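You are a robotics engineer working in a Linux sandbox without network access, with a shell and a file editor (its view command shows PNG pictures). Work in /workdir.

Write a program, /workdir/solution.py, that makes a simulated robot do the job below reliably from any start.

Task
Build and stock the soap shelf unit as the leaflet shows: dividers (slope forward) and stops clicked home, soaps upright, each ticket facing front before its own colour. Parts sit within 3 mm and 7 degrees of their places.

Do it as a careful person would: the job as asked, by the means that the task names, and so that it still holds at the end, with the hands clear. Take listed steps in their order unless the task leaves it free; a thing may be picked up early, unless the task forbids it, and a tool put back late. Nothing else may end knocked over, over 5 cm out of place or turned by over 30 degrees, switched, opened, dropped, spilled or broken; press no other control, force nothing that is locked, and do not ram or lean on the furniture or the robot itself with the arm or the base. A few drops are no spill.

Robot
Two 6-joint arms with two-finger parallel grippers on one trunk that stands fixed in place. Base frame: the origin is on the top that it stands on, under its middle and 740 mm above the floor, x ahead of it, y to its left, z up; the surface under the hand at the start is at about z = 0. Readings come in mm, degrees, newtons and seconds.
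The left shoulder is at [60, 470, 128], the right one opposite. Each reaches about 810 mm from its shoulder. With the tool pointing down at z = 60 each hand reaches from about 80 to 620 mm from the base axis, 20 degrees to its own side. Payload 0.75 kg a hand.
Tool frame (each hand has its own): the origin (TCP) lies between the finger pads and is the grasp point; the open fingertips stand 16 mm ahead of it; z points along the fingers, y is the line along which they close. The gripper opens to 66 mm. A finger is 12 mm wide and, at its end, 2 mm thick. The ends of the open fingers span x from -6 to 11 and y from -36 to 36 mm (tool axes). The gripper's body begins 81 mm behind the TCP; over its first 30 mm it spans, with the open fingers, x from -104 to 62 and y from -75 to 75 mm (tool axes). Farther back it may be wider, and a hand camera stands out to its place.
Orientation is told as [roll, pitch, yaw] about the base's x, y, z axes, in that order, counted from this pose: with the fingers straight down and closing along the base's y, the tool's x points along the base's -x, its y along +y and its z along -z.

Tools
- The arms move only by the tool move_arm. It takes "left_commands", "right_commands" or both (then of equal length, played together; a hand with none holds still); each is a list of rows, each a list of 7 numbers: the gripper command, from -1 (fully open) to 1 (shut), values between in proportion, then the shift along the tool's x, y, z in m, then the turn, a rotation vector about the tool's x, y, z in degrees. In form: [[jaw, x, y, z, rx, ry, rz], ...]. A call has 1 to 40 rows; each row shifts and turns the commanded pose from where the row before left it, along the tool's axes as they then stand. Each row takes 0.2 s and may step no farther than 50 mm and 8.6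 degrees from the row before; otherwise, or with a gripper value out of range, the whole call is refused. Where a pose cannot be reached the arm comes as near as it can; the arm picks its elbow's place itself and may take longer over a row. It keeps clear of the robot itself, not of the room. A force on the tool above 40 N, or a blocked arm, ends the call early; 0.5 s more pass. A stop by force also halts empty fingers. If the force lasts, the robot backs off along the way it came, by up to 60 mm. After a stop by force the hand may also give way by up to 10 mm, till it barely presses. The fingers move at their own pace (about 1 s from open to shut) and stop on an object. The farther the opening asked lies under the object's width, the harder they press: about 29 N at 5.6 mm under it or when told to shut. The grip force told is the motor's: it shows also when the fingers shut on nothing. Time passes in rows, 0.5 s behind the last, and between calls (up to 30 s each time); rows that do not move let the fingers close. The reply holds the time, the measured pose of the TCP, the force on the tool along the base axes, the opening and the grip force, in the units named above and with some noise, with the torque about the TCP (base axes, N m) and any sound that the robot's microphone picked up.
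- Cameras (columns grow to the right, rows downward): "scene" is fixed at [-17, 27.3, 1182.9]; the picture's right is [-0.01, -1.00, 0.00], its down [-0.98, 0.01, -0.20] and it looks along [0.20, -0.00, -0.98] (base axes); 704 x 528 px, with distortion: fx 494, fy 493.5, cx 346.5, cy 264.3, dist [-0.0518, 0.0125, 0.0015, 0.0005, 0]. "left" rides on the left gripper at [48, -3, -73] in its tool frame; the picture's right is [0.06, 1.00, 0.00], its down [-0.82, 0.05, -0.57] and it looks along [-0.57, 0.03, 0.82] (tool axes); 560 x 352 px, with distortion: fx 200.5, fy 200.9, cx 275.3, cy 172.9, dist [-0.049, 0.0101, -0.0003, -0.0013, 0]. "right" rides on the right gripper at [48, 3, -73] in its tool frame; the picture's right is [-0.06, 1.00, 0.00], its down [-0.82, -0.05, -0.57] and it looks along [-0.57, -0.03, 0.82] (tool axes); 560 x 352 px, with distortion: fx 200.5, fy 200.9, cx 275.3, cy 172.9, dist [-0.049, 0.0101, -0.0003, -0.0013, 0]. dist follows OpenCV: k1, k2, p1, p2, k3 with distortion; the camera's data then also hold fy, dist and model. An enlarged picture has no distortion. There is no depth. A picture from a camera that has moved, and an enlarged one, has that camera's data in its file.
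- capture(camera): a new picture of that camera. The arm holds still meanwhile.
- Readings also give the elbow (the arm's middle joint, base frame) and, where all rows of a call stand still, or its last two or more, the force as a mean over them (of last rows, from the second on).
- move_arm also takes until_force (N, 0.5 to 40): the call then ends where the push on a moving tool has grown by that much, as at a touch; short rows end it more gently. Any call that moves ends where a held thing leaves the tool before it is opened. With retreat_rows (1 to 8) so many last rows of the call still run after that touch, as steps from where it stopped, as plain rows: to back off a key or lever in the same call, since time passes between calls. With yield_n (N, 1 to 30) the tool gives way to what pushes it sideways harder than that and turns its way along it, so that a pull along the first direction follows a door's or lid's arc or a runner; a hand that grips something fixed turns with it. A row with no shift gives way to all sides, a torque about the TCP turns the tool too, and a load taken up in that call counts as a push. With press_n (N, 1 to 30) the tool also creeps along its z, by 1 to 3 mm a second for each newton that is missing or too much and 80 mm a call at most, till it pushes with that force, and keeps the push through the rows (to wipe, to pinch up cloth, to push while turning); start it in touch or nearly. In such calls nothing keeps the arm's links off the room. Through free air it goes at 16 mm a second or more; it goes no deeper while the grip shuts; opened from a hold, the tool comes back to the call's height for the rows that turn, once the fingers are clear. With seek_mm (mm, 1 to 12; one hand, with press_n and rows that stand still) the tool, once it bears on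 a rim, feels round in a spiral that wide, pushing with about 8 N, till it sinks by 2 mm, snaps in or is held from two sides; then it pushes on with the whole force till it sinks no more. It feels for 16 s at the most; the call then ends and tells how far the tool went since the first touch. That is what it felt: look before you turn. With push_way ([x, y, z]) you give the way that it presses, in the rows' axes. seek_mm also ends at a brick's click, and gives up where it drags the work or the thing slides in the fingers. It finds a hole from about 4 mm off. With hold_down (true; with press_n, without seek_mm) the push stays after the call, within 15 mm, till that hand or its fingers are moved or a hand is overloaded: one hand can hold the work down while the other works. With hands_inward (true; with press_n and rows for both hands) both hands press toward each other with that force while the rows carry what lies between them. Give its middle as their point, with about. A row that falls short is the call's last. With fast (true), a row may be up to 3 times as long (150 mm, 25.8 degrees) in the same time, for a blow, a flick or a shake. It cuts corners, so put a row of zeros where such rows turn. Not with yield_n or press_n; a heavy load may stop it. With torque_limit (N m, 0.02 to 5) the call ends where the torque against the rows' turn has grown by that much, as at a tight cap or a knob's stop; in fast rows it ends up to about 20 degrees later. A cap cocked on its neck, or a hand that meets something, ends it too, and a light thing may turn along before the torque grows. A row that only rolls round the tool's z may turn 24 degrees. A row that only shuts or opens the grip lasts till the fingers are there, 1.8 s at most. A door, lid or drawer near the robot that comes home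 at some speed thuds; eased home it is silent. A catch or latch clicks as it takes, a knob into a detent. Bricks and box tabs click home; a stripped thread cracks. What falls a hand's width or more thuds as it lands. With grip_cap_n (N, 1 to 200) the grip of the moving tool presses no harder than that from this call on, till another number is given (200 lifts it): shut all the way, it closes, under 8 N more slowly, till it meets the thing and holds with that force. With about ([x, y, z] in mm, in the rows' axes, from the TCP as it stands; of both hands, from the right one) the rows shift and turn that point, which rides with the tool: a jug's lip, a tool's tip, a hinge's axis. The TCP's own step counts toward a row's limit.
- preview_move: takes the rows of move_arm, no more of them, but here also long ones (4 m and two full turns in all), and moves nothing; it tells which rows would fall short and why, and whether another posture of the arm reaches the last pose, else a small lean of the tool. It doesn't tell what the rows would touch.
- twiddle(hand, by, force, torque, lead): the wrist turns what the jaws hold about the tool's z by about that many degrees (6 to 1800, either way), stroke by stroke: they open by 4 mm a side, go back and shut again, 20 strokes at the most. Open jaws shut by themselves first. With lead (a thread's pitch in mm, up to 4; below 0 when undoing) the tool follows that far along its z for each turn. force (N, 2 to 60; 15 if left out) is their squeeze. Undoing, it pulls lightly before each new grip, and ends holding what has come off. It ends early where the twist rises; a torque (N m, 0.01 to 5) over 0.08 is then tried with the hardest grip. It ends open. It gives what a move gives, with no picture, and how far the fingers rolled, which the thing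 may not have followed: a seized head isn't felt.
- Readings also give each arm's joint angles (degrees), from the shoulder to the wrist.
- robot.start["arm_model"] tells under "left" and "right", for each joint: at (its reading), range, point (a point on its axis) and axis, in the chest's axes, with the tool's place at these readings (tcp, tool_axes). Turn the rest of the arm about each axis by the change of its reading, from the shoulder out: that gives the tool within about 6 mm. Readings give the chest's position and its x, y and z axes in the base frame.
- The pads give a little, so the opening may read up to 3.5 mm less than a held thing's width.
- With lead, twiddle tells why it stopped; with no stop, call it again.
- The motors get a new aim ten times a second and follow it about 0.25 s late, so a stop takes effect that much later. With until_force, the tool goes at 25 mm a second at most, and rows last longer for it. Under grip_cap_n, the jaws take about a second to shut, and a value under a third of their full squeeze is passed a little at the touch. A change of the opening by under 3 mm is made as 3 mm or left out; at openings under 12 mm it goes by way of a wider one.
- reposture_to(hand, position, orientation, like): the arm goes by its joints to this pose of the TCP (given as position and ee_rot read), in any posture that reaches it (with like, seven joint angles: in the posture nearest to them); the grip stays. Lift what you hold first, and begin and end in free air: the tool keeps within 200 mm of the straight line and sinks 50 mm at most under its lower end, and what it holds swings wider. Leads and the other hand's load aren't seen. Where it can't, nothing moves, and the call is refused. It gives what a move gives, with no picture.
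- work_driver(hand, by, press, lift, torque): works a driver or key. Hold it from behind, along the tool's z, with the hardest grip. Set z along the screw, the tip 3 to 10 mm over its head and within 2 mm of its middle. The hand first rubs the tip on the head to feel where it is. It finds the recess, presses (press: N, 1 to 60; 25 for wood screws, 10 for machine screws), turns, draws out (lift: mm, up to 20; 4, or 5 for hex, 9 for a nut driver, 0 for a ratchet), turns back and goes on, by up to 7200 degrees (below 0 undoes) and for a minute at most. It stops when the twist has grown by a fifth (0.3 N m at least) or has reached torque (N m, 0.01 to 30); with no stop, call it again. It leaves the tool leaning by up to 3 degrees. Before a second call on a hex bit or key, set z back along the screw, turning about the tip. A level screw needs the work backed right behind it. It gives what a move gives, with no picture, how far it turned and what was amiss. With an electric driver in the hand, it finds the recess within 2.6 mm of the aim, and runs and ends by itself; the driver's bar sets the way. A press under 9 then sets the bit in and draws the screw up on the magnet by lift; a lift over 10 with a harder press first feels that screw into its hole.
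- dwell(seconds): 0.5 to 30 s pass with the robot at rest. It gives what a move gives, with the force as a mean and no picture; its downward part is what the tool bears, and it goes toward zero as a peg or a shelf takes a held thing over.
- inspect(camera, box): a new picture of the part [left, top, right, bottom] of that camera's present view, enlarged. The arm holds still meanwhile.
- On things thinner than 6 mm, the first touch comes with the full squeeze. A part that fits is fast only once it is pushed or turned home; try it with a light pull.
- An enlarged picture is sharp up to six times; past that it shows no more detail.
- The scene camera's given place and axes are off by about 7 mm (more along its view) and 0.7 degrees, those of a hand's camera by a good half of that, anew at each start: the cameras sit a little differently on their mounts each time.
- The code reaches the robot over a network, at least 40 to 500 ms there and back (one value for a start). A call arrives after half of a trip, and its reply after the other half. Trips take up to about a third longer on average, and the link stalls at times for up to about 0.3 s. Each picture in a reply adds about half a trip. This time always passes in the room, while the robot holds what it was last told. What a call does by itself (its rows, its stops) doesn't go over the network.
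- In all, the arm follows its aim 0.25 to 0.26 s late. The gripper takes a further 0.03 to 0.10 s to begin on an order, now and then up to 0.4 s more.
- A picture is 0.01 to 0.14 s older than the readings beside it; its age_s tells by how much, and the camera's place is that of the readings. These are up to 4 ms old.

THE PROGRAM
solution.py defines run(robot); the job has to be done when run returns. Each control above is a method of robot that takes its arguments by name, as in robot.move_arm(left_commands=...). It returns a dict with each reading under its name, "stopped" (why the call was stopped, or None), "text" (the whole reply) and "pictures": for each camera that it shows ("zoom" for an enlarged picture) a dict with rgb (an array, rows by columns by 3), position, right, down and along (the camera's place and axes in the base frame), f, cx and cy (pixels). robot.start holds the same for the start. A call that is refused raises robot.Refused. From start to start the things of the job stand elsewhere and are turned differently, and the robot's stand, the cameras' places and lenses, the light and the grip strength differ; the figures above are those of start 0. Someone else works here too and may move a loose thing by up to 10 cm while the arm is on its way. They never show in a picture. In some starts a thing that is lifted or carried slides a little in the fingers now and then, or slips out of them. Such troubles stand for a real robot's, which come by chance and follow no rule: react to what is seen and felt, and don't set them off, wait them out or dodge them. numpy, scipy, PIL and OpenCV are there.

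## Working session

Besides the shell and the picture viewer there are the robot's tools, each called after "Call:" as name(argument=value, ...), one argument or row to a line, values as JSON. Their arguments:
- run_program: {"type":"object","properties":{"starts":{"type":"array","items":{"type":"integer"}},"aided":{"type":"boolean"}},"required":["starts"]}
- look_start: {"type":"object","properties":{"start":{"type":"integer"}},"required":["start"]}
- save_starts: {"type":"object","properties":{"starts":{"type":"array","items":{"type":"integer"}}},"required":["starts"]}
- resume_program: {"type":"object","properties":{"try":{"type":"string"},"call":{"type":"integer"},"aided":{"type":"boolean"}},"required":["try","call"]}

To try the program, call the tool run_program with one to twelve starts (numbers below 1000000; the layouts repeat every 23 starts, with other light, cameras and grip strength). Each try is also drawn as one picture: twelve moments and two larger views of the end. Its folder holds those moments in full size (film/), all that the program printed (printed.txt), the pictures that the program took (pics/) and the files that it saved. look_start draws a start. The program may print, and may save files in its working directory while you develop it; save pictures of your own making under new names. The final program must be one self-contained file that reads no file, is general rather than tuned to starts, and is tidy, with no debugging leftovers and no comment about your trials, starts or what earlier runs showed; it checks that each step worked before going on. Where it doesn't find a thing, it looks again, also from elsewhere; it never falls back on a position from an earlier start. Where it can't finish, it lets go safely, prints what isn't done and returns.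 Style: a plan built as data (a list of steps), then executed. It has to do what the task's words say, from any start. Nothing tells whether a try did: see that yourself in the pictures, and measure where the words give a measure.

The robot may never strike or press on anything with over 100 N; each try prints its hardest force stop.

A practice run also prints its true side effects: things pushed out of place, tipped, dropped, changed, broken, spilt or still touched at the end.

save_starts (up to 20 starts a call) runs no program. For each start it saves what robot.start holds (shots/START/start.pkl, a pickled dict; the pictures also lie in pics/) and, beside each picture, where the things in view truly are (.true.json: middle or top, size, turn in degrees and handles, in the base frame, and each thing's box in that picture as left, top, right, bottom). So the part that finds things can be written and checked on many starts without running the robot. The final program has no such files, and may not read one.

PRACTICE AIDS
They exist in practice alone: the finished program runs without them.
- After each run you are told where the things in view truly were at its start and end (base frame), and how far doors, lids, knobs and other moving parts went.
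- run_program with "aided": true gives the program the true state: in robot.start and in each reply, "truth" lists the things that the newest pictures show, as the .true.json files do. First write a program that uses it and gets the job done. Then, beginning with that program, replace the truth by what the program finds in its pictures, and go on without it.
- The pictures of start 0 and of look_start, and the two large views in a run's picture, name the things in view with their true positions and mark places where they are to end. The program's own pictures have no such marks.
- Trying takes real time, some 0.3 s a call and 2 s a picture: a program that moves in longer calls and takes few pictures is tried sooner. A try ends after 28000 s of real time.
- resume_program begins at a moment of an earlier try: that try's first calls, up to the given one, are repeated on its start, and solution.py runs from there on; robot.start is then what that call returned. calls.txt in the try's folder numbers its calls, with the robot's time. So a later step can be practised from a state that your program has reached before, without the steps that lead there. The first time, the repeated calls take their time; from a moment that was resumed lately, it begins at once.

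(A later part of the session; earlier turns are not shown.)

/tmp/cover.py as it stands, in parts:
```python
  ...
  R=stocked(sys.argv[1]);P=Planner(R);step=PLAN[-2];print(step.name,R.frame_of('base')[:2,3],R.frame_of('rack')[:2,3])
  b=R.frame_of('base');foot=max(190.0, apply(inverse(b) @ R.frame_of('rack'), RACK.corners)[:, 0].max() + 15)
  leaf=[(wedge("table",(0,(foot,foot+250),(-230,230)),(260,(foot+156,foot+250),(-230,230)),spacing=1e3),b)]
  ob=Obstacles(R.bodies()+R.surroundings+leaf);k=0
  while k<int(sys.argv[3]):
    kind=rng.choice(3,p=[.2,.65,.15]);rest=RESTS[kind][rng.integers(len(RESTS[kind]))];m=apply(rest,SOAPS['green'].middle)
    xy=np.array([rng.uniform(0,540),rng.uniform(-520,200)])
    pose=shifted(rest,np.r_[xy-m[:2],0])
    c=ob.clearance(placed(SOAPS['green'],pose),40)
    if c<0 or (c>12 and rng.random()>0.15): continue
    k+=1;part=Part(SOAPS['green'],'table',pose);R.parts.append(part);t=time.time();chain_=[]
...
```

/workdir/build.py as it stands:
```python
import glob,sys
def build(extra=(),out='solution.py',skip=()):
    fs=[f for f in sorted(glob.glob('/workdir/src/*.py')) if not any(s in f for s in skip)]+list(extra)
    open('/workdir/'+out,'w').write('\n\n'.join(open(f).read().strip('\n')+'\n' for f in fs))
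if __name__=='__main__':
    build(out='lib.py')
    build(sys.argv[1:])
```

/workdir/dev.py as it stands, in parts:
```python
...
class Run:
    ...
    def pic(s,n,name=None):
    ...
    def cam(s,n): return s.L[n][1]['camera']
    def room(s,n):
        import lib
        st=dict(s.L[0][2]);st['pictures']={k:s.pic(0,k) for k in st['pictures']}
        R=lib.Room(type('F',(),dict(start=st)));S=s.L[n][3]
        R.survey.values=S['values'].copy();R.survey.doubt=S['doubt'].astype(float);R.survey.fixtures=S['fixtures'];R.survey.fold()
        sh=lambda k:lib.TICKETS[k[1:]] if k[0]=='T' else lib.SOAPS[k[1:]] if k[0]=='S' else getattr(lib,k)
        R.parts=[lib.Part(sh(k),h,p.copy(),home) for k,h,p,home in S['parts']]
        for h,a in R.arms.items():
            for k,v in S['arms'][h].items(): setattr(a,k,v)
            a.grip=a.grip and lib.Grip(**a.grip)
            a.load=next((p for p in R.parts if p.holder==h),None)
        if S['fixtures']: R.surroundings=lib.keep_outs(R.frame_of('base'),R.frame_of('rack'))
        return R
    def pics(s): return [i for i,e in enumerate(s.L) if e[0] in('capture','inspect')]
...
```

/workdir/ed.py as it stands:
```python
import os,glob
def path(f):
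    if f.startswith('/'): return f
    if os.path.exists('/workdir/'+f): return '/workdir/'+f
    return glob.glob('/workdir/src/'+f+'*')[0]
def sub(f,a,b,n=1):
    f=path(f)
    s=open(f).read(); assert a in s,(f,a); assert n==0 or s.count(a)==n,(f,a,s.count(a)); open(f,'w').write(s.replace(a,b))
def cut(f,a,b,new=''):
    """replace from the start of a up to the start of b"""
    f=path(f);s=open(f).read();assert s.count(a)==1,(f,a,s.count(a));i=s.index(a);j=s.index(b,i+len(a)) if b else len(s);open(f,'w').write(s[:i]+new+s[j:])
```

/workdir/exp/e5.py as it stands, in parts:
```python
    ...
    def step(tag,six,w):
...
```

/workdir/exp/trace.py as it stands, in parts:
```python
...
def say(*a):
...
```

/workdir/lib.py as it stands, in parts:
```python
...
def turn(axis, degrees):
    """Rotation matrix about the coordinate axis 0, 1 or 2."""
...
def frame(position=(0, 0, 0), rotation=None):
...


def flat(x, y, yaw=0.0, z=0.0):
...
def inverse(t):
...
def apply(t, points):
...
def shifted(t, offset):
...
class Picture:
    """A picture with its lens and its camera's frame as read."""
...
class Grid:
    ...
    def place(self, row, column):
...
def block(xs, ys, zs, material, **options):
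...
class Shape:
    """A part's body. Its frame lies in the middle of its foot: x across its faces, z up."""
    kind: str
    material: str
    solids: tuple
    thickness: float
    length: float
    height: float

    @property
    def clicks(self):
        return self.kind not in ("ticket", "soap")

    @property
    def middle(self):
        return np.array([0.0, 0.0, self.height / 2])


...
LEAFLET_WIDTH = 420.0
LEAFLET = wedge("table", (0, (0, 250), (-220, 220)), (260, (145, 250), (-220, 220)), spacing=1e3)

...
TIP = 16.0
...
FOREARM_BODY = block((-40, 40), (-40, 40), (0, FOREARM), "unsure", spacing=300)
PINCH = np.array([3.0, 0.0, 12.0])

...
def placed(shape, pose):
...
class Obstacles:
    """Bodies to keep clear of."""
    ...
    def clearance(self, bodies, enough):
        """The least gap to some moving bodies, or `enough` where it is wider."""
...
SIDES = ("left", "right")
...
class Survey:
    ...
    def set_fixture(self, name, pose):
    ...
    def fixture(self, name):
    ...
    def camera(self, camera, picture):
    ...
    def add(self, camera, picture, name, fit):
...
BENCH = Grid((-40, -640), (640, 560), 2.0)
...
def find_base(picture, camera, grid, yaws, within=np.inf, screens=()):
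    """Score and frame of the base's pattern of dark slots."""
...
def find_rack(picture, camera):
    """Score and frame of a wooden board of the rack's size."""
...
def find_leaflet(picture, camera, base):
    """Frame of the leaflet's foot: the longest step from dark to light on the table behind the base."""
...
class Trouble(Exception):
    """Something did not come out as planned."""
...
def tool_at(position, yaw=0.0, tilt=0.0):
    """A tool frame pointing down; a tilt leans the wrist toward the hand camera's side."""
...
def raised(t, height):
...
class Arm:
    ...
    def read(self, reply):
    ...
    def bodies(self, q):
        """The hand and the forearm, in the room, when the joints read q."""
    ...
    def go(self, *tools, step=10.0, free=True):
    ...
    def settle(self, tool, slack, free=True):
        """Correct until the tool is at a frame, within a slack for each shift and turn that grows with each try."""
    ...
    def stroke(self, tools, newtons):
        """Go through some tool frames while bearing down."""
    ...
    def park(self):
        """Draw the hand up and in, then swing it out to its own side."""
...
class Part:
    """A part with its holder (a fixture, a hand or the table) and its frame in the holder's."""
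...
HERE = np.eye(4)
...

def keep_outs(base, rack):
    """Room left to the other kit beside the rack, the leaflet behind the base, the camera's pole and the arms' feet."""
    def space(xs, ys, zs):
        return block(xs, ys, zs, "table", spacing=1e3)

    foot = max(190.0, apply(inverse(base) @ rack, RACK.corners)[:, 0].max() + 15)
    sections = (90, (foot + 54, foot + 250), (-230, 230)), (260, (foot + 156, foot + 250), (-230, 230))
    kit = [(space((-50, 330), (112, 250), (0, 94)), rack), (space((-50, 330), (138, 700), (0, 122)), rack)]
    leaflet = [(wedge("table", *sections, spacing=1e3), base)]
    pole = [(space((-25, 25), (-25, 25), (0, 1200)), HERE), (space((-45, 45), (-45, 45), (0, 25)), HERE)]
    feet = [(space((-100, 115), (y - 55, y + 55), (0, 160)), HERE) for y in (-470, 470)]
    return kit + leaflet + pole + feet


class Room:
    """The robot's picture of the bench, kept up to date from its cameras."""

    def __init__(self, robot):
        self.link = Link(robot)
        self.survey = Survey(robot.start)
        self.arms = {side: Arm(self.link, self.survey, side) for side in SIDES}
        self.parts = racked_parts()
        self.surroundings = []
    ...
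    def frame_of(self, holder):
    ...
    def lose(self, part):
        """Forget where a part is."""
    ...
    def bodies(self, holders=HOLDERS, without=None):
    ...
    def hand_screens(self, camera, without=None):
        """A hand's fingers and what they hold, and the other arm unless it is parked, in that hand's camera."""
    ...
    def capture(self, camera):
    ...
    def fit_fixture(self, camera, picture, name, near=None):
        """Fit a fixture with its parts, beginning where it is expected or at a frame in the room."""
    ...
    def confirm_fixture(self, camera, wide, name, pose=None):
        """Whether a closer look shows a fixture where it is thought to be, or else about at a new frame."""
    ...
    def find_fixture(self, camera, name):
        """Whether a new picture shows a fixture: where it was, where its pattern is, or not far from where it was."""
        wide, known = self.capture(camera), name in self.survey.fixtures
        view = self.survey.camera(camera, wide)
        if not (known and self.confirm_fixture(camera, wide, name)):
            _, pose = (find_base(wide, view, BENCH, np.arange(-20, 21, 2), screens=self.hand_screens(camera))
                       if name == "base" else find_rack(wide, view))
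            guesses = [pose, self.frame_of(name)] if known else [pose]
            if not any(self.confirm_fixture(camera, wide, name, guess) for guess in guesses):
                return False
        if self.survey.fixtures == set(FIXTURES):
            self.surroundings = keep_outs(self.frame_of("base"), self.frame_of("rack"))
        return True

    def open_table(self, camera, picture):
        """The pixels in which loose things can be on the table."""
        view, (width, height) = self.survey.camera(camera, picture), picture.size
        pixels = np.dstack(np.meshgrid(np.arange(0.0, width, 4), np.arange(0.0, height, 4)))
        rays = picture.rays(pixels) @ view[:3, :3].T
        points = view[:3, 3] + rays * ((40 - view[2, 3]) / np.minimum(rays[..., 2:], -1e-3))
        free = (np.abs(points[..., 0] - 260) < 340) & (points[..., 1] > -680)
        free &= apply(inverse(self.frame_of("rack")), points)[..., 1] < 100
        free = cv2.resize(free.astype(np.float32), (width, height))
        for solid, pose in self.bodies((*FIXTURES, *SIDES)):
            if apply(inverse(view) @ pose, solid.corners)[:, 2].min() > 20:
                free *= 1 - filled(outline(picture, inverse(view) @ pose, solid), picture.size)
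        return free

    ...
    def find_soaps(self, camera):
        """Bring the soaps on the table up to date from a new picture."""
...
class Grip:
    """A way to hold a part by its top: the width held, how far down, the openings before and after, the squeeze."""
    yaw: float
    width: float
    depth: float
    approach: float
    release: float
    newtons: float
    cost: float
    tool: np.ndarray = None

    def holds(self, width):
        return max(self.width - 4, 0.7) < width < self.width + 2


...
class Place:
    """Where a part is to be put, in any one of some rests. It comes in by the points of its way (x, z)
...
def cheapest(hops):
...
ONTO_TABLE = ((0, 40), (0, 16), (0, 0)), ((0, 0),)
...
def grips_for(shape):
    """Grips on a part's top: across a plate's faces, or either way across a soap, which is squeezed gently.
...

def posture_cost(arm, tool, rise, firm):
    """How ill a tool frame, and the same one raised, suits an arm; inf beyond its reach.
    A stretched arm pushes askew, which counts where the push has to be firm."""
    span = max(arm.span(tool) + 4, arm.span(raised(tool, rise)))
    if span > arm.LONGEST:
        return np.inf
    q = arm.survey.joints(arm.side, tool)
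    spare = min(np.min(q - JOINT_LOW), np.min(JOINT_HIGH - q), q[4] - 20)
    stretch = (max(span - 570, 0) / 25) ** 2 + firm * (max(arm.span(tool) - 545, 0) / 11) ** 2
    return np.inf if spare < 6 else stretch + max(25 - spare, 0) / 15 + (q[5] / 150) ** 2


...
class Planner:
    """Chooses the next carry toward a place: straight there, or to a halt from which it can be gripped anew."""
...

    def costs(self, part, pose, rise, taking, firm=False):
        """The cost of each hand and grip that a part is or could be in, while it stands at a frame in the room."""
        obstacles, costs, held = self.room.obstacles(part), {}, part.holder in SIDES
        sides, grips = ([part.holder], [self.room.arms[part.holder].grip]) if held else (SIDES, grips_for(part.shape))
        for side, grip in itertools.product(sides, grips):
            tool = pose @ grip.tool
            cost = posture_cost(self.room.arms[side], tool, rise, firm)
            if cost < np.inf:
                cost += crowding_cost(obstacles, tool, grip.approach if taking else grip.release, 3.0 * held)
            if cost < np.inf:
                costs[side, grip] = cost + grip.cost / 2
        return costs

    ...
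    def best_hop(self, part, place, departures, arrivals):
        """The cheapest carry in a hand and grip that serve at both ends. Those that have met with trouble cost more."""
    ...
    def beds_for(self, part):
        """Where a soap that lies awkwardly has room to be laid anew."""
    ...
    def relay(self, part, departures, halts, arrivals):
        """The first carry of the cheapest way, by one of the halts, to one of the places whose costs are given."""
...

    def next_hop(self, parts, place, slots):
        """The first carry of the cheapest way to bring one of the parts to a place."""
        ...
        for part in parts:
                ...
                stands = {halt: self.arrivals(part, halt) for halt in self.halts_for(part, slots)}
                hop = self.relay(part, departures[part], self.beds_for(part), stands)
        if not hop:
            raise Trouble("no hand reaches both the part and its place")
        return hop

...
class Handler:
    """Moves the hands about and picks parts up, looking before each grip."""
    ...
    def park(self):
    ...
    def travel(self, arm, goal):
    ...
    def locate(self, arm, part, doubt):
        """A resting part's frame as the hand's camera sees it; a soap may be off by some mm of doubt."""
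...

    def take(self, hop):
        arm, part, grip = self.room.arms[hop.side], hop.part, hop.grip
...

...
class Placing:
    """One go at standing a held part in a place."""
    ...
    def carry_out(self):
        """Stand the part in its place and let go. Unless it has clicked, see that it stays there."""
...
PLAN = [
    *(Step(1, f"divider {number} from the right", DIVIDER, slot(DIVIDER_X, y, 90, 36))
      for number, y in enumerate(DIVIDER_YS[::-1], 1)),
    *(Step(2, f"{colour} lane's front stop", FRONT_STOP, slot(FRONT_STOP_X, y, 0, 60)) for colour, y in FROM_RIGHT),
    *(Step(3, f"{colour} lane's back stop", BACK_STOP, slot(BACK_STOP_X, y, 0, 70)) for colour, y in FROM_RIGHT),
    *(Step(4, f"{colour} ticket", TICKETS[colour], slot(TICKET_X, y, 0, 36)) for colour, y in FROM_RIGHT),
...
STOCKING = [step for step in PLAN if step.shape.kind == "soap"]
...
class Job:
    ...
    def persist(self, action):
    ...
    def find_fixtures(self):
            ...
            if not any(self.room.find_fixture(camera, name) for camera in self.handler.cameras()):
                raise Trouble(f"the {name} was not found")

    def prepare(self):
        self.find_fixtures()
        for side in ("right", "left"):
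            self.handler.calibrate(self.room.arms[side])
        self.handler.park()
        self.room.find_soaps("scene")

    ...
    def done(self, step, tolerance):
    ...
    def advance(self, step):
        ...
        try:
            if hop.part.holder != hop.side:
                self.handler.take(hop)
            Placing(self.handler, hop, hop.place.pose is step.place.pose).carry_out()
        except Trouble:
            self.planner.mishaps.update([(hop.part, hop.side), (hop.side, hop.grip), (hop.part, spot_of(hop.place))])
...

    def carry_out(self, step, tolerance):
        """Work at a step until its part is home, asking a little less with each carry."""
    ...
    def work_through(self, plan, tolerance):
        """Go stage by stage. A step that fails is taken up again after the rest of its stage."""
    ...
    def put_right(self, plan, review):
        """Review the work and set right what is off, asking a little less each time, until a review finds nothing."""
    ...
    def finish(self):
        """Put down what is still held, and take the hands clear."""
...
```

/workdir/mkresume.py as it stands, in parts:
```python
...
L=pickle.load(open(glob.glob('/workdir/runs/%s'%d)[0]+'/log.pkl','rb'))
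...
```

View /tmp/v.png

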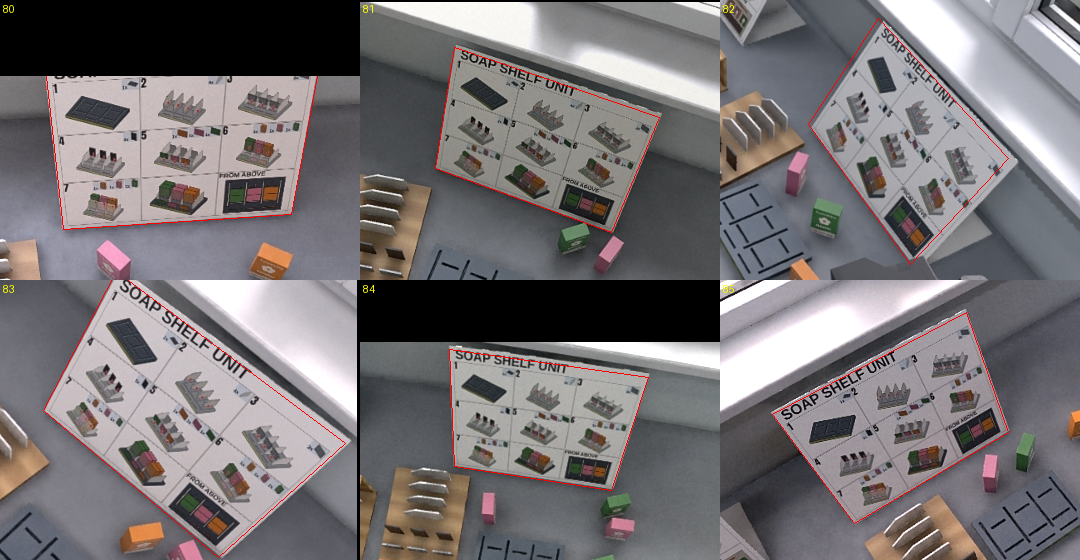

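```bash
cd /workdir; python3 - <<'E'
from ed import *
sub('c_models','''(0, (0, 250), (-220, 220)), (260, (145, 250), (-220, 220))''','''(0, (0, 250), (-225, 225)), (270, (150, 250), (-225, 225))''')
sub('c_models','''PINCH = np.array([3.0, 0.0, 12.0])''','''PINCH, FINGERTIP = np.array([3.0, 0.0, 12.0]), np.array([9.0, 0.0, TIP])''')
cut('h_room','def keep_outs','class Room','''def keep_outs(rack):
    """Room left to the other kit beside the rack, the camera's pole and the arms' feet."""
    def space(xs, ys, zs):
        return block(xs, ys, zs, "table", spacing=1e3)

    kit = [(space((-50, 330), (112, 250), (0, 94)), rack), (space((-50, 330), (138, 700), (0, 122)), rack)]
    pole = [(space((-25, 25), (-25, 25), (0, 1200)), HERE), (space((-45, 45), (-45, 45), (0, 25)), HERE)]
    feet = [(space((-100, 115), (y - 55, y + 55), (0, 160)), HERE) for y in (-470, 470)]
    return kit + pole + feet


''')
cut('h_room','''        if not (known and self.confirm_fixture''','''    def open_table''','''        if known and self.confirm_fixture(camera, wide, name):
            return True
        _, pose = (find_base(wide, view, BENCH, np.arange(-20, 21, 2), screens=self.hand_screens(camera))
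                   if name == "base" else find_rack(wide, view))
        guesses = [pose, self.frame_of(name)] if known else [pose]
        return any(self.confirm_fixture(camera, wide, name, guess) for guess in guesses)

    def find_surroundings(self):
        """Note what the hands have to keep clear of around the fixtures."""
        picture = self.capture("scene")
        leaflet = find_leaflet(picture, self.survey.camera("scene", picture), self.frame_of("base"))
        self.surroundings = [(LEAFLET, leaflet)] + keep_outs(self.frame_of("rack"))

''')
sub('k_job','''                raise Trouble(f"the {name} was not found")
''','''                raise Trouble(f"the {name} was not found")
        self.handler.park()
        self.room.find_surroundings()
''')
sub('k_job','''        self.find_fixtures()
        self.handler.park()
        self.room.find_soaps("scene")
        if self.carry''','''        self.find_fixtures()
        self.room.find_soaps("scene")
        if self.carry''')
sub('k_job','''            if hop.part.holder != hop.side:
                self.handler.take(hop)
            Placing(self.handler, hop, hop.place.pose is step.place.pose).carry_out()
''','''            if hop.grip.drags:
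                self.handler.drag(hop)
            else:
                if hop.part.holder != hop.side:
                    self.handler.take(hop)
                Placing(self.handler, hop, hop.place.pose is step.place.pose).carry_out()
''')
sub('i_planning','''    """A way to hold a part by its top: the width held, how far down, the openings before and after, the squeeze."""''','''    """A way to hold a part by its top: the width held, how far down, the openings before and after, the squeeze.
    With no width between them, the fingertips only bear on the part from above."""''')
sub('i_planning','''    def holds(self, width):''','''    @property
    def drags(self):
        return self.width == 0

    def holds(self, width):''')
sub('i_planning','''def posture_cost(''','''def touches_on(part):
    """Ways to set the fingertips on top of a soap on the table."""
    top = inverse(part.pose) @ frame(apply(part.pose, part.shape.middle) * (1, 1, 2))
    return [Grip(yaw, 0, 0, 20, 20, 6, (tilt / 20) ** 2, top @ tool_at((0, 0, 0), yaw, tilt) @ frame(-FINGERTIP))
            for yaw in range(0, 360, 30) for tilt in (0, 20, 40)]


def posture_cost(''')
cut('i_planning','    def costs(self','            tool = pose @ grip.tool','''    def costs(self, part, pose, rise, taking, firm=False, grips=None):
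        """The cost of each hand and grip that a part is or could be in, while it stands at a frame in the room."""
        obstacles, costs, held = self.room.obstacles(part), {}, part.holder in SIDES
        choices = itertools.product(SIDES, grips or grips_for(part.shape))
        for side, grip in [(part.holder, self.room.arms[part.holder].grip)] if held else choices:
''')
sub('i_planning','''    def next_hop(self''','''    def drag(self, part):
        """The cheapest way, if any, to draw a soap over the table to where a hand has room to grip it."""
        obstacles, touches = Obstacles(self.room.bodies(without=part) + self.room.surroundings), touches_on(part)
        departures, hops = self.costs(part, part.pose, 30, True, grips=touches), []
        tightest, nearest = obstacles.clearance(placed(part.shape, part.pose), 4) - 1, min(part.pose[0, 3], 90)
        for bearing in range(0, 360, 30) if departures else ():
            for length in range(20, 141, 20):
                goal = shifted(part.pose, length * turn(2, bearing)[:, 0])
                room = obstacles.clearance(placed(part.shape, goal), 40)
                if room < tightest or goal[0, 3] < nearest:
                    break
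                arrivals = self.costs(part, goal, 30, True, grips=touches)
                if hop := self.best_hop(part, Place("table", goal, *ONTO_TABLE), departures, [arrivals]):
                    onward = min(self.costs(part, goal, 15, True).values(), default=60)
                    hops.append(replace(hop, cost=hop.cost + onward + length / 20 - room / 5))
        return cheapest(hops)

    def next_hop(self''')
sub('i_planning','''                hop = self.relay(part, departures[part], self.beds_for(part), stands)
''','''                hop = self.relay(part, departures[part], self.beds_for(part), stands)
            if not hop and part.holder == "table":
                hop = self.drag(part)
''')
sub('j_handling','''    def take(self, hop):''','''    def drag(self, hop):
        """Draw a soap over the table under the fingertips. It may lag or turn, so it has to be found anew."""
        arm, part, grip = self.room.arms[hop.side], hop.part, hop.grip
        arm.opening = grip.approach
        self.travel(arm, raised(part.pose @ grip.tool, 40))
        start = self.locate(arm, part, 6) @ grip.tool
        arm.go(raised(start, 8))
        arm.settle(raised(start, 8), (2, 2, 3, 3, 3, 3))
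        self.room.lose(part)
        arm.stroke([start, shifted(start, (hop.goal - part.pose)[:3, 3])], grip.newtons)
        arm.go(raised(arm.tool, 50), free=False)
        self.park()

    def take(self, hop):''')
sub('dev.py',"        if S['fixtures']: R.surroundings=lib.keep_outs(R.frame_of('base'),R.frame_of('rack'))","""        if len(S['fixtures'])==2:
            if not hasattr(s,'leaf'):
                k=[i for i in s.pics() if s.cam(i)=='scene' and s.L[i][0]=='capture'][2];p=lib.Picture(s.pic(k));s.leaf=lib.find_leaflet(p,R.survey.camera('scene',p),R.frame_of('base'))
            R.surroundings=[(lib.LEAFLET,s.leaf)]+lib.keep_outs(R.frame_of('rack'))""")
s=open('/tmp/cover.py').read()
a=s.index("  b=R.frame_of('base');foot");b=s.index("  while k<")
s=s[:a]+"  ob=Obstacles(R.bodies()+R.surroundings);k=0\n"+s[b:]
s=s.replace("rng.uniform(0,540)","rng.uniform(0,560)").replace("if c<0 or (c>12 and rng.random()>0.15)","if c<0 or (c>8 and rng.random()>0.06)")
open('/tmp/cover.py','w').write(s)
E
grep -n "keep_outs" -r exp/*.py mkresume.py /tmp/*.py | cut -c1-120 | head; python3 build.py; (python3 /tmp/cover.py 039_start112 0 24 > /tmp/c1.txt &  python3 /tmp/cover.py 039_start119 1 24 > /tmp/c2.txt; wait); head -qn1 /tmp/c1.txt /tmp/c2.txt; grep -h "FAIL\|D" /tmp/c1.txt /tmp/c2.txt
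```

```text
mkresume.py:23:    R.surroundings=keep_outs(R.frame_of('base'),R.frame_of('rack'))
/tmp/edit2.py:62:            self.surroundings = keep_outs(self.frame_of("base"), self.frame_of("rack"))
/tmp/lib_old.py:1105:def keep_outs(base, rack):
/tmp/lib_old.py:1311:            self.surroundings = keep_outs(self.frame_of("base"), self.frame_of("rack"))
/tmp/p1.py:12:    R.surroundings=keep_outs(R.frame_of('base'),R.frame_of('rack'))
/tmp/resume_part.py:13:    R.surroundings=keep_outs(R.frame_of('base'),R.frame_of('rack'))
/tmp/sol_before_format.py:1154:def keep_outs(base, rack):
/tmp/sol_before_format.py:1407:            self.surroundings = keep_outs(self.frame_of("base"), self.frame_of("rack"))
/tmp/solution_final.py:1166:def keep_outs(base, rack):
/tmp/solution_final.py:1429:            self.surroundings = keep_outs(self.frame_of("base"), self.frame_of("rack"))
back green soap [277.91 -98.68] [119.18 179.7 ]
back green soap [281.68 -49.47] [201.13 184.19]
1 [ 62. -70.] -160 c2 ['rD[ 20. -35.] 9', 'r 31', 'r 0'] 13s
2 [ 147. -511.] 60 c7 ['rD[  -0. -140.] 14', 'r 18', 'r 0'] 14s
2 [  18. -390.] 10 c4 ['FAIL'] 8s
1 [  22. -139.] -90 c6 ['rD[104.  60.] 17', 'r 47', 'l 0'] 11s
2 [ 124. -400.] 160 c4 ['rD[40. 69.] 22', 'r 48', 'l 1'] 13s
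2 [  85. -376.] -140 c2 ['rD[ 60. 104.] 26', 'r 47', 'l 1'] 12s
1 [ 108. -255.] 100 c11 ['rD[40. 69.] 8', 'l 37', 'l 1'] 15s
```

```bash
cd /workdir; python3 - <<'E'
from ed import *
sub('j_handling','''        arm.go(raised(arm.tool, 50), free=False)
        self.park()
''','''        arm.go(raised(arm.tool, 50), free=False)
''')
sub('mkresume.py',"    R.surroundings=keep_outs(R.frame_of('base'),R.frame_of('rack'))","    R.find_surroundings()")
E
cat exp/built.py; cat mkresume.py | sed -n 10,40p; grep -n "capture" runs/041_start143/calls.txt | sed -n '175,200p' | tr '\n' ' '; python3 - <<'E'
import glob
for s,name in ((143,'617_scene'),(135,'671_scene')):
    d='/workdir/runs/041_start%d'%s
    fs=sorted((f for f in glob.glob(d+'/pics/*.png') if '/000_' not in f),key=lambda f:int(f.split('/')[-1].split('_')[0]))
    calls=[l.split() for l in open(d+'/calls.txt') if 'capture' in l or 'inspect' in l]
    k=[i for i,f in enumerate(fs) if name in f][0];print(s,len(fs),len(calls),calls[k])
E
```

```text
def _first_look(self, side):
    picture = self.capture(side)
    self.fit_fingers(side, picture)
    base = self.survey.fixture("base")
    view, grid = inverse(base) @ self.survey.camera(side, picture), Grid((-140, -180), (140, 180), 2)
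    _, match = find_base(picture, view, grid, np.arange(-12, 13, 2), 70, self.hand_screens(side))
    fits = [self.fit_fixture(side, picture, "base", base @ m @ flat(0, y)) for y in LANES for m in (match,HERE)]
    fit = max(fits, key=lambda fit: fit.share * fit.seen ** 0.25)
    if fit.share < 0.4: raise Trouble('first look')
    self.survey.add(side, picture, "base", fit)
Room.first_look=_first_look
def body(job):
    job.room.parts=[Part(s.shape,'base',s.place.pose.copy(),True) for s in BUILDING[:-1]]+[p for p in job.room.parts if p.shape is TICKETS['green']]
    job.room.survey.set_fixture('base',flat(292-DIVIDER_X,0,0))
    try:
        job.persist(job.prepare)
        job.work_through(BUILDING, job.AIMED)
        job.put_right(BUILDING, job.review_tickets)
    except Trouble as t: say('STOP',t)
    job.finish()
    print([step.name for step in PLAN if not job.done(step, job.ALLOWED)])
blob=base64.b64encode(zlib.compress(pickle.dumps((st,L[n][3])))).decode()
open('/tmp/resume_part.py','w').write('''
import base64 as _b64, zlib as _zl
_ST,_S=_pk.loads(_zl.decompress(_b64.b64decode(%r)))
def _restored(robot):
    robot.start=_ST;_STATE['log'][0]=('start',{},dict(_ST,pictures={n:{a:b for a,b in p.items() if a!='rgb'} for n,p in _ST['pictures'].items()}),None)
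    job=Job(robot);R=job.room;S=_S
    R.survey.values=S['values'].copy();R.survey.doubt=S['doubt'].astype(float);R.survey.fixtures=S['fixtures'];R.survey.fold()
    sh=lambda k:TICKETS[k[1:]] if k[0]=='T' else SOAPS[k[1:]] if k[0]=='S' else globals()[k]
    R.parts=[Part(sh(k),h,p.copy(),home) for k,h,p,home in S['parts']]
    for h,a in R.arms.items():
        for k,v in S['arms'][h].items(): setattr(a,k,v)
        a.grip=a.grip and Grip(**a.grip);a.load=next((p for p in R.parts if p.holder==h),None);a.aim_known=True
    R.find_surroundings()
    return job
'''%blob+open(body).read()+'''
def _run(robot): body(_restored(robot))
''')
build(out='lib.py');build(['exp/trace.py','/tmp/resume_part.py'])
558:558 1054.0 s capture 571:571 1080.9 s capture 573:573 1083.4 s capture 575:575 1085.0 s capture 577:577 1088.0 s capture 578:578 1096.2 s capture 580:580 1098.5 s capture 582:582 1100.1 s capture 583:583 1101.9 s capture 584:584 1109.7 s capture 586:586 1112.1 s capture 588:588 1113.7 s capture 589:589 1115.5 s capture 590:590 1123.2 s capture 592:592 1125.7 s capture 594:594 1127.2 s capture 595:595 1129.0 s capture 596:596 1136.8 s capture 598:598 1139.2 s capture 600:600 1140.7 s capture 601:601 1142.5 s capture 602:602 1150.3 s capture 604:604 1152.7 s capture 606:606 1154.3 s capture 607:607 1156.1 s capture 608:608 1164.0 s capture 143 319 319 ['571', '1080.9', 's', 'capture']
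135 333 333 ['626', '1043.4', 's', 'capture']
```

```bash
cd /workdir; cat > exp/stocked4.py <<'E'
def _first_look(self, side):
    picture = self.capture(side)
    base = self.survey.fixture("base")
    fits = [self.fit_fixture(side, picture, "base")]+[self.fit_fixture(side, picture, "base", base @ flat(x, y)) for y in (-12,0,12) for x in (-12,0,12)]
    fit = max(fits, key=lambda fit: fit.share * fit.seen ** 0.25)
    if fit.share < 0.4: raise Trouble('first look')
    self.survey.add(side, picture, "base", fit)
Room.first_look=_first_look
Handler.VIEWS=((-90,20,150,0,15),(-60,60,170,-40,20),(-20,70,180,-70,10))
def body(job):
    job.room.parts=[Part(s.shape,'base',s.place.pose.copy(),True) for s in PLAN[:-2]]
    job.room.survey.set_fixture('base',flat(*BASE_AT,0))
    try:
        job.persist(job.prepare)
        job.work_through(STOCKING, job.AIMED)
        job.put_right(STOCKING, job.review_soaps)
    except Trouble as t: say('STOP',t)
    job.finish()
    print([step.name for step in PLAN if not job.done(step, job.ALLOWED)])
E
(echo "BASE_AT=(278,13)"; cat exp/stocked4.py) > /tmp/b143.py; python3 mkblind.py 143 /tmp/b143.py
```

```text
(no output)
```

Call:
resume_program(
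  try="041_start143",
  call=571,
)

```text
start 143: the program ran to its end; ended at 1448 s after 150 calls; force stops 0; side effects: none; picture: runs/048_start143/film.png
truly, at the start (base frame, mm): green price ticket middle [155.0, 255.0, 23.0], turned -87.0 degrees; green soap carton middle [433.0, -110.0, 42.0], turned 81.0 degrees; green soap carton middle [420.0, -194.0, 42.0], turned -174.0 degrees; pink price ticket middle [159.0, 191.0, 23.0], turned -87.0 degrees; pink soap carton middle [120.0, -11.0, 42.0], turned 113.0 degrees; pink soap carton middle [335.0, -236.0, 42.0], turned 178.0 degrees; orange price ticket middle [152.0, 319.0, 23.0], turned -87.0 degrees; orange soap carton middle [248.0, -243.0, 42.0], turned -134.0 degrees; orange soap carton middle [351.0, -376.0, 42.0], turned -130.0 degrees; divider middle [285.0, 263.0, 35.0], turned -177.0 degrees; divider middle [321.0, 265.0, 35.0], turned -177.0 degrees; divider middle [357.0, 267.0, 35.0], turned -177.0 degrees; divider middle [393.0, 269.0, 35.0], turned -177.0 degrees; front stop middle [192.0, 321.0, 23.0], turned -87.0 degrees; back stop middle [239.0, 324.0, 36.0], turned -87.0 degrees; front stop middle [195.0, 258.0, 23.0], turned -87.0 degrees
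truly, at the end (base frame, mm): green price ticket middle [222.0, 77.0, 26.0], turned -90.0 degrees; green soap carton middle [266.0, 76.0, 60.0], turned 89.0 degrees; green soap carton middle [294.0, 78.0, 60.0], turned -90.0 degrees; pink price ticket middle [221.0, 13.0, 26.0], turned -90.0 degrees; pink soap carton middle [295.0, 13.0, 60.0], turned 89.0 degrees; pink soap carton middle [266.0, 13.0, 60.0], turned -91.0 degrees; orange price ticket middle [220.0, -50.0, 26.0], turned -90.0 degrees; orange soap carton middle [293.0, -52.0, 60.0], turned -90.0 degrees; orange soap carton middle [265.0, -52.0, 60.0], turned -91.0 degrees; divider middle [286.0, -83.0, 38.0], turned -90.0 degrees; divider middle [287.0, -19.0, 38.0], turned -90.0 degrees; divider middle [287.0, 45.0, 38.0], turned -90.0 degrees; divider middle [288.0, 109.0, 38.0], turned -90.0 degrees; front stop middle [251.0, 77.0, 26.0], turned -91.0 degrees; back stop middle [319.0, 76.0, 39.0], turned -90.0 degrees; front stop middle [250.0, 13.0, 26.0], turned -90.0 degrees
[]
```

```bash
cd /workdir; grep "HOP\|TROUBLE\|soaps\|STEP\|!!\|fingers\|REVIEW\|LOSE" runs/048_start143/log.txt | cut -c1-170; grep -n -A14 "HOP" runs/048_start143/log.txt | head -16 | cut -c1-140; (echo "BASE_AT=(283,-100)"; cat exp/stocked4.py) > /tmp/b135.py; python3 mkblind.py 135 /tmp/b135.py
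```

```text
  15  1104   fingers right True [ 49.9   0.3 -74.2]
  24  1132   fingers left True [ 53.4  -2.7 -80.5]
  33  1156 soaps [('g', 458, -4, 'lies [[-1.0, 0.0, 0.0], [0.0, 0.0, 0.0]]'), ('p', 118, -12, 23)]
  33  1156 STEP back green soap
  34  1156 soaps [('g', 458, -4, 'lies [[-1.0, 0.0, 0.0], [0.0, 0.0, 0.0]]'), ('p', 118, -12, 23)]
  34  1156 HOP left table [457.5  -4.3] -> table [135.  90.] 54/33/90 yaw 0 86.75
  63  1240 soaps [('g', 166, 60, 'lies [[-1.0, 0.0, 0.0], [0.0, 0.0, 0.0]]'), ('p', 118, -12, 23)]
  63  1240 HOP left table [166.5  60.1] -> table [160.  30.] 54/33/60 yaw 0 40.10
  90  1314 soaps [('g', 161, 30, -89), ('p', 118, -12, 23)]
  90  1314 HOP left table [160.5  29.5] -> base [16.7 64. ] 54/6/5 yaw 0 2.61
 115  1367 STEP END back green soap
 115  1367 STEP back pink soap
 117  1373 soaps [('p', 118, -12, 23)]
 117  1373 HOP left table [118.1 -11.5] -> base [16.7  0. ] 54/6/-5 yaw 0 5.29
 142  1420 STEP END back pink soap
 149  1440 REVIEW [('fo', -0.0, -0.8, 0.0, 1), ('fg', 0.1, 0.0, 0.0, 1), ('fp', 0.1, 0.6, 0.0, 1), ('bo', -0.4, -0.1, 0.0, 1), ('bg', -0.7, 1.6, 0.0, 1), ('bp', 0.5, 0.9,
46:  34  1156 HOP left table [457.5  -4.3] -> table [135.  90.] 54/33/90 yaw 0 86.75
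47-  35  1175   travel [-0.3  2.2 -5.6  0.8  0.7  0.1]
48-  36  1175   part soap [-1.4  0.9 -5.1 -0.3  0.   0. ] 315 0.80 0.76 
49-  37  1178   go [ 1.4 -0.7  2.  -0.3 -0.3  0. ]
50-  38  1178   part soap [-1.3  0.2  0.3  0.   0.   0. ] 306 0.75 0.67 
51-  38  1178   settle 0 [ 1.1 -0.1  1.7 -0.3 -0.3 -0.1] -> [ 1.1 -0.1  1.7 -0.3 -0.3 -0.1]
52-  39  1181   go [-0.3  1.4 -3.9  0.1  0.   0.4]
53-  40  1181   part soap [-1.4  0.6  0.3  0.1  0.   0. ] 277 0.59 0.49 
54-  41  1183   settle 1 [-0.5  2.1 -2.9  0.1  0.   0.3] -> [ 0.8  0.4 -0.1 -0.3 -0.1  0.2]
55-  44  1188   jaw 0 53.80 9.80 [ 0.2 -0.5 -0.8  0.2  0.1  0. ]
56-  45  1190   go [ 0.7 -0.5  4.9 -0.3 -0.4  0. ]
57-  45  1190   held [-0.2  0.   0.4  0.   0.3  0. ]
58-  47  1204   travel [-0.4 -0.4  0.4  0.   0.1  0.2]
59-  48  1204   hold 53.8 [ 0.2  0.5 -0.2  0.1  0.3  0. ] 4.2s 
60-  49  1211   go [-1.  -0.9  1.1  0.  -0.2 -0.2]
--
```

Call:
resume_program(
  try="041_start135",
  call=626,
)

```text
start 135: the program ran to its end; ended at 1371 s after 161 calls; force stops 0; side effects: none; picture: runs/049_start135/film.png
truly, at the start (base frame, mm): green price ticket middle [131.0, 177.0, 23.0], turned -94.0 degrees; green soap carton middle [433.0, -36.0, 42.0], turned -29.0 degrees; green soap carton middle [296.0, -483.0, 42.0], turned 29.0 degrees; pink price ticket middle [126.0, 113.0, 23.0], turned -94.0 degrees; pink soap carton middle [252.0, -389.0, 42.0], turned -67.0 degrees; pink soap carton middle [150.0, -174.0, 42.0], turned 93.0 degrees; orange price ticket middle [135.0, 241.0, 23.0], turned -94.0 degrees; orange soap carton middle [192.0, -306.0, 42.0], turned 17.0 degrees; orange soap carton middle [466.0, -205.0, 42.0], turned -154.0 degrees; divider middle [260.0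, 168.0, 35.0], turned 176.0 degrees; divider middle [296.0, 165.0, 35.0], turned 176.0 degrees; divider middle [332.0, 163.0, 35.0], turned 176.0 degrees; divider middle [368.0, 160.0, 35.0], turned 176.0 degrees; front stop middle [175.0, 238.0, 23.0], turned -94.0 degrees; back stop middle [223.0, 235.0, 36.0], turned -94.0 degrees; front stop middle [171.0, 174.0, 23.0], turned -94.0 degrees
truly, at the end (base frame, mm): green price ticket middle [226.0, -36.0, 26.0], turned -90.0 degrees; green soap carton middle [299.0, -36.0, 60.0], turned -91.0 degrees; green soap carton middle [271.0, -37.0, 60.0], turned 90.0 degrees; pink price ticket middle [226.0, -100.0, 26.0], turned -90.0 degrees; pink soap carton middle [299.0, -100.0, 60.0], turned -90.0 degrees; pink soap carton middle [271.0, -101.0, 60.0], turned 90.0 degrees; orange price ticket middle [226.0, -164.0, 26.0], turned -90.0 degrees; orange soap carton middle [271.0, -164.0, 60.0], turned -90.0 degrees; orange soap carton middle [300.0, -165.0, 60.0], turned 90.0 degrees; divider middle [292.0, -196.0, 38.0], turned -90.0 degrees; divider middle [292.0, -132.0, 38.0], turned -90.0 degrees; divider middle [292.0, -68.0, 38.0], turned -90.0 degrees; divider middle [292.0, -4.0, 38.0], turned -90.0 degrees; front stop middle [255.0, -36.0, 26.0], turned -90.0 degrees; back stop middle [323.0, -36.0, 39.0], turned -90.0 degrees; front stop middle [255.0, -100.0, 26.0], turned -90.0 degrees
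[]
```

```bash
cd /workdir; grep "HOP\|TROUBLE\|soaps\|STEP\|!!\|LOSE" runs/049_start135/log.txt | cut -c1-170; grep -c "def drag" src/*.py; ls runs | tail -3
```

```text
  32  1107 soaps [('p', 249, -391, 23)]
  32  1107 STEP back green soap
  33  1107 soaps [('p', 249, -391, 23)]
  35  1116 soaps [('p', 249, -391, 23)]
  36  1116 soaps [('p', 249, -391, 23)]
  38  1122 soaps [('p', 249, -391, 23)]
  39  1122 soaps [('p', 249, -391, 23)]
  41  1127 soaps [('p', 249, -391, 23), ('g', 434, 8, 'lies [[-1.0, 0.0, 0.0], [0.0, 0.0, 0.0]]')]
  41  1127 HOP right table [434.2   7.6] -> table [394.2 -61.7] 0/0/32 yaw 114 20.66
  44  1142 LOSE Sgreen table [429.6   3.7  13.5]
  48  1156 soaps [('p', 249, -391, 23)]
  50  1163 soaps [('p', 249, -391, 23), ('g', 398, -54, 'lies [[-1.0, 0.0, 0.0], [0.0, 0.0, 0.0]]')]
  50  1163 HOP right table [397.9 -54. ] -> table [ 135. -240.] 54/33/90 yaw 0 75.29
  77  1219 soaps [('p', 249, -391, 23), ('g', 164, -273, 'lies [[-1.0, 0.0, 0.0], [0.0, 0.0, 0.0]]')]
  77  1219 HOP right table [ 164.3 -273. ] -> table [ 135. -180.] 54/33/50 yaw 0 31.06
 102  1274 soaps [('p', 249, -391, 23), ('g', 136, -180, -1)]
 102  1274 HOP right table [ 135.5 -180.1] -> base [16.7 64. ] 54/17/-0 yaw 0 0.45
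 127  1315 STEP END back green soap
 127  1315 STEP back pink soap
 129  1320 soaps [('p', 249, -391, 23)]
 129  1320 HOP right table [ 249.2 -391.2] -> base [16.7  0. ] 54/6/-0 yaw 0 3.13
 154  1356 STEP END back pink soap
src/a_geometry.py:0
src/b_picture.py:0
src/c_models.py:0
src/d_fitting.py:0
src/e_survey.py:0
src/f_finding.py:0
src/g_arm.py:0
src/h_room.py:0
src/i_planning.py:2
src/j_handling.py:1
src/k_job.py:0
047_start128
048_start143
049_start135
```

```bash
cd /workdir && wc -l src/* && python3 build.py && wc -l solution.py && awk 'length>120' solution.py | wc -l
```

```text
   130 src/a_geometry.py
   113 src/b_picture.py
   226 src/c_models.py
   160 src/d_fitting.py
   143 src/e_survey.py
   124 src/f_finding.py
   259 src/g_arm.py
   356 src/h_room.py
   270 src/i_planning.py
   267 src/j_handling.py
   250 src/k_job.py
  2298 total
2318 solution.py
0
```

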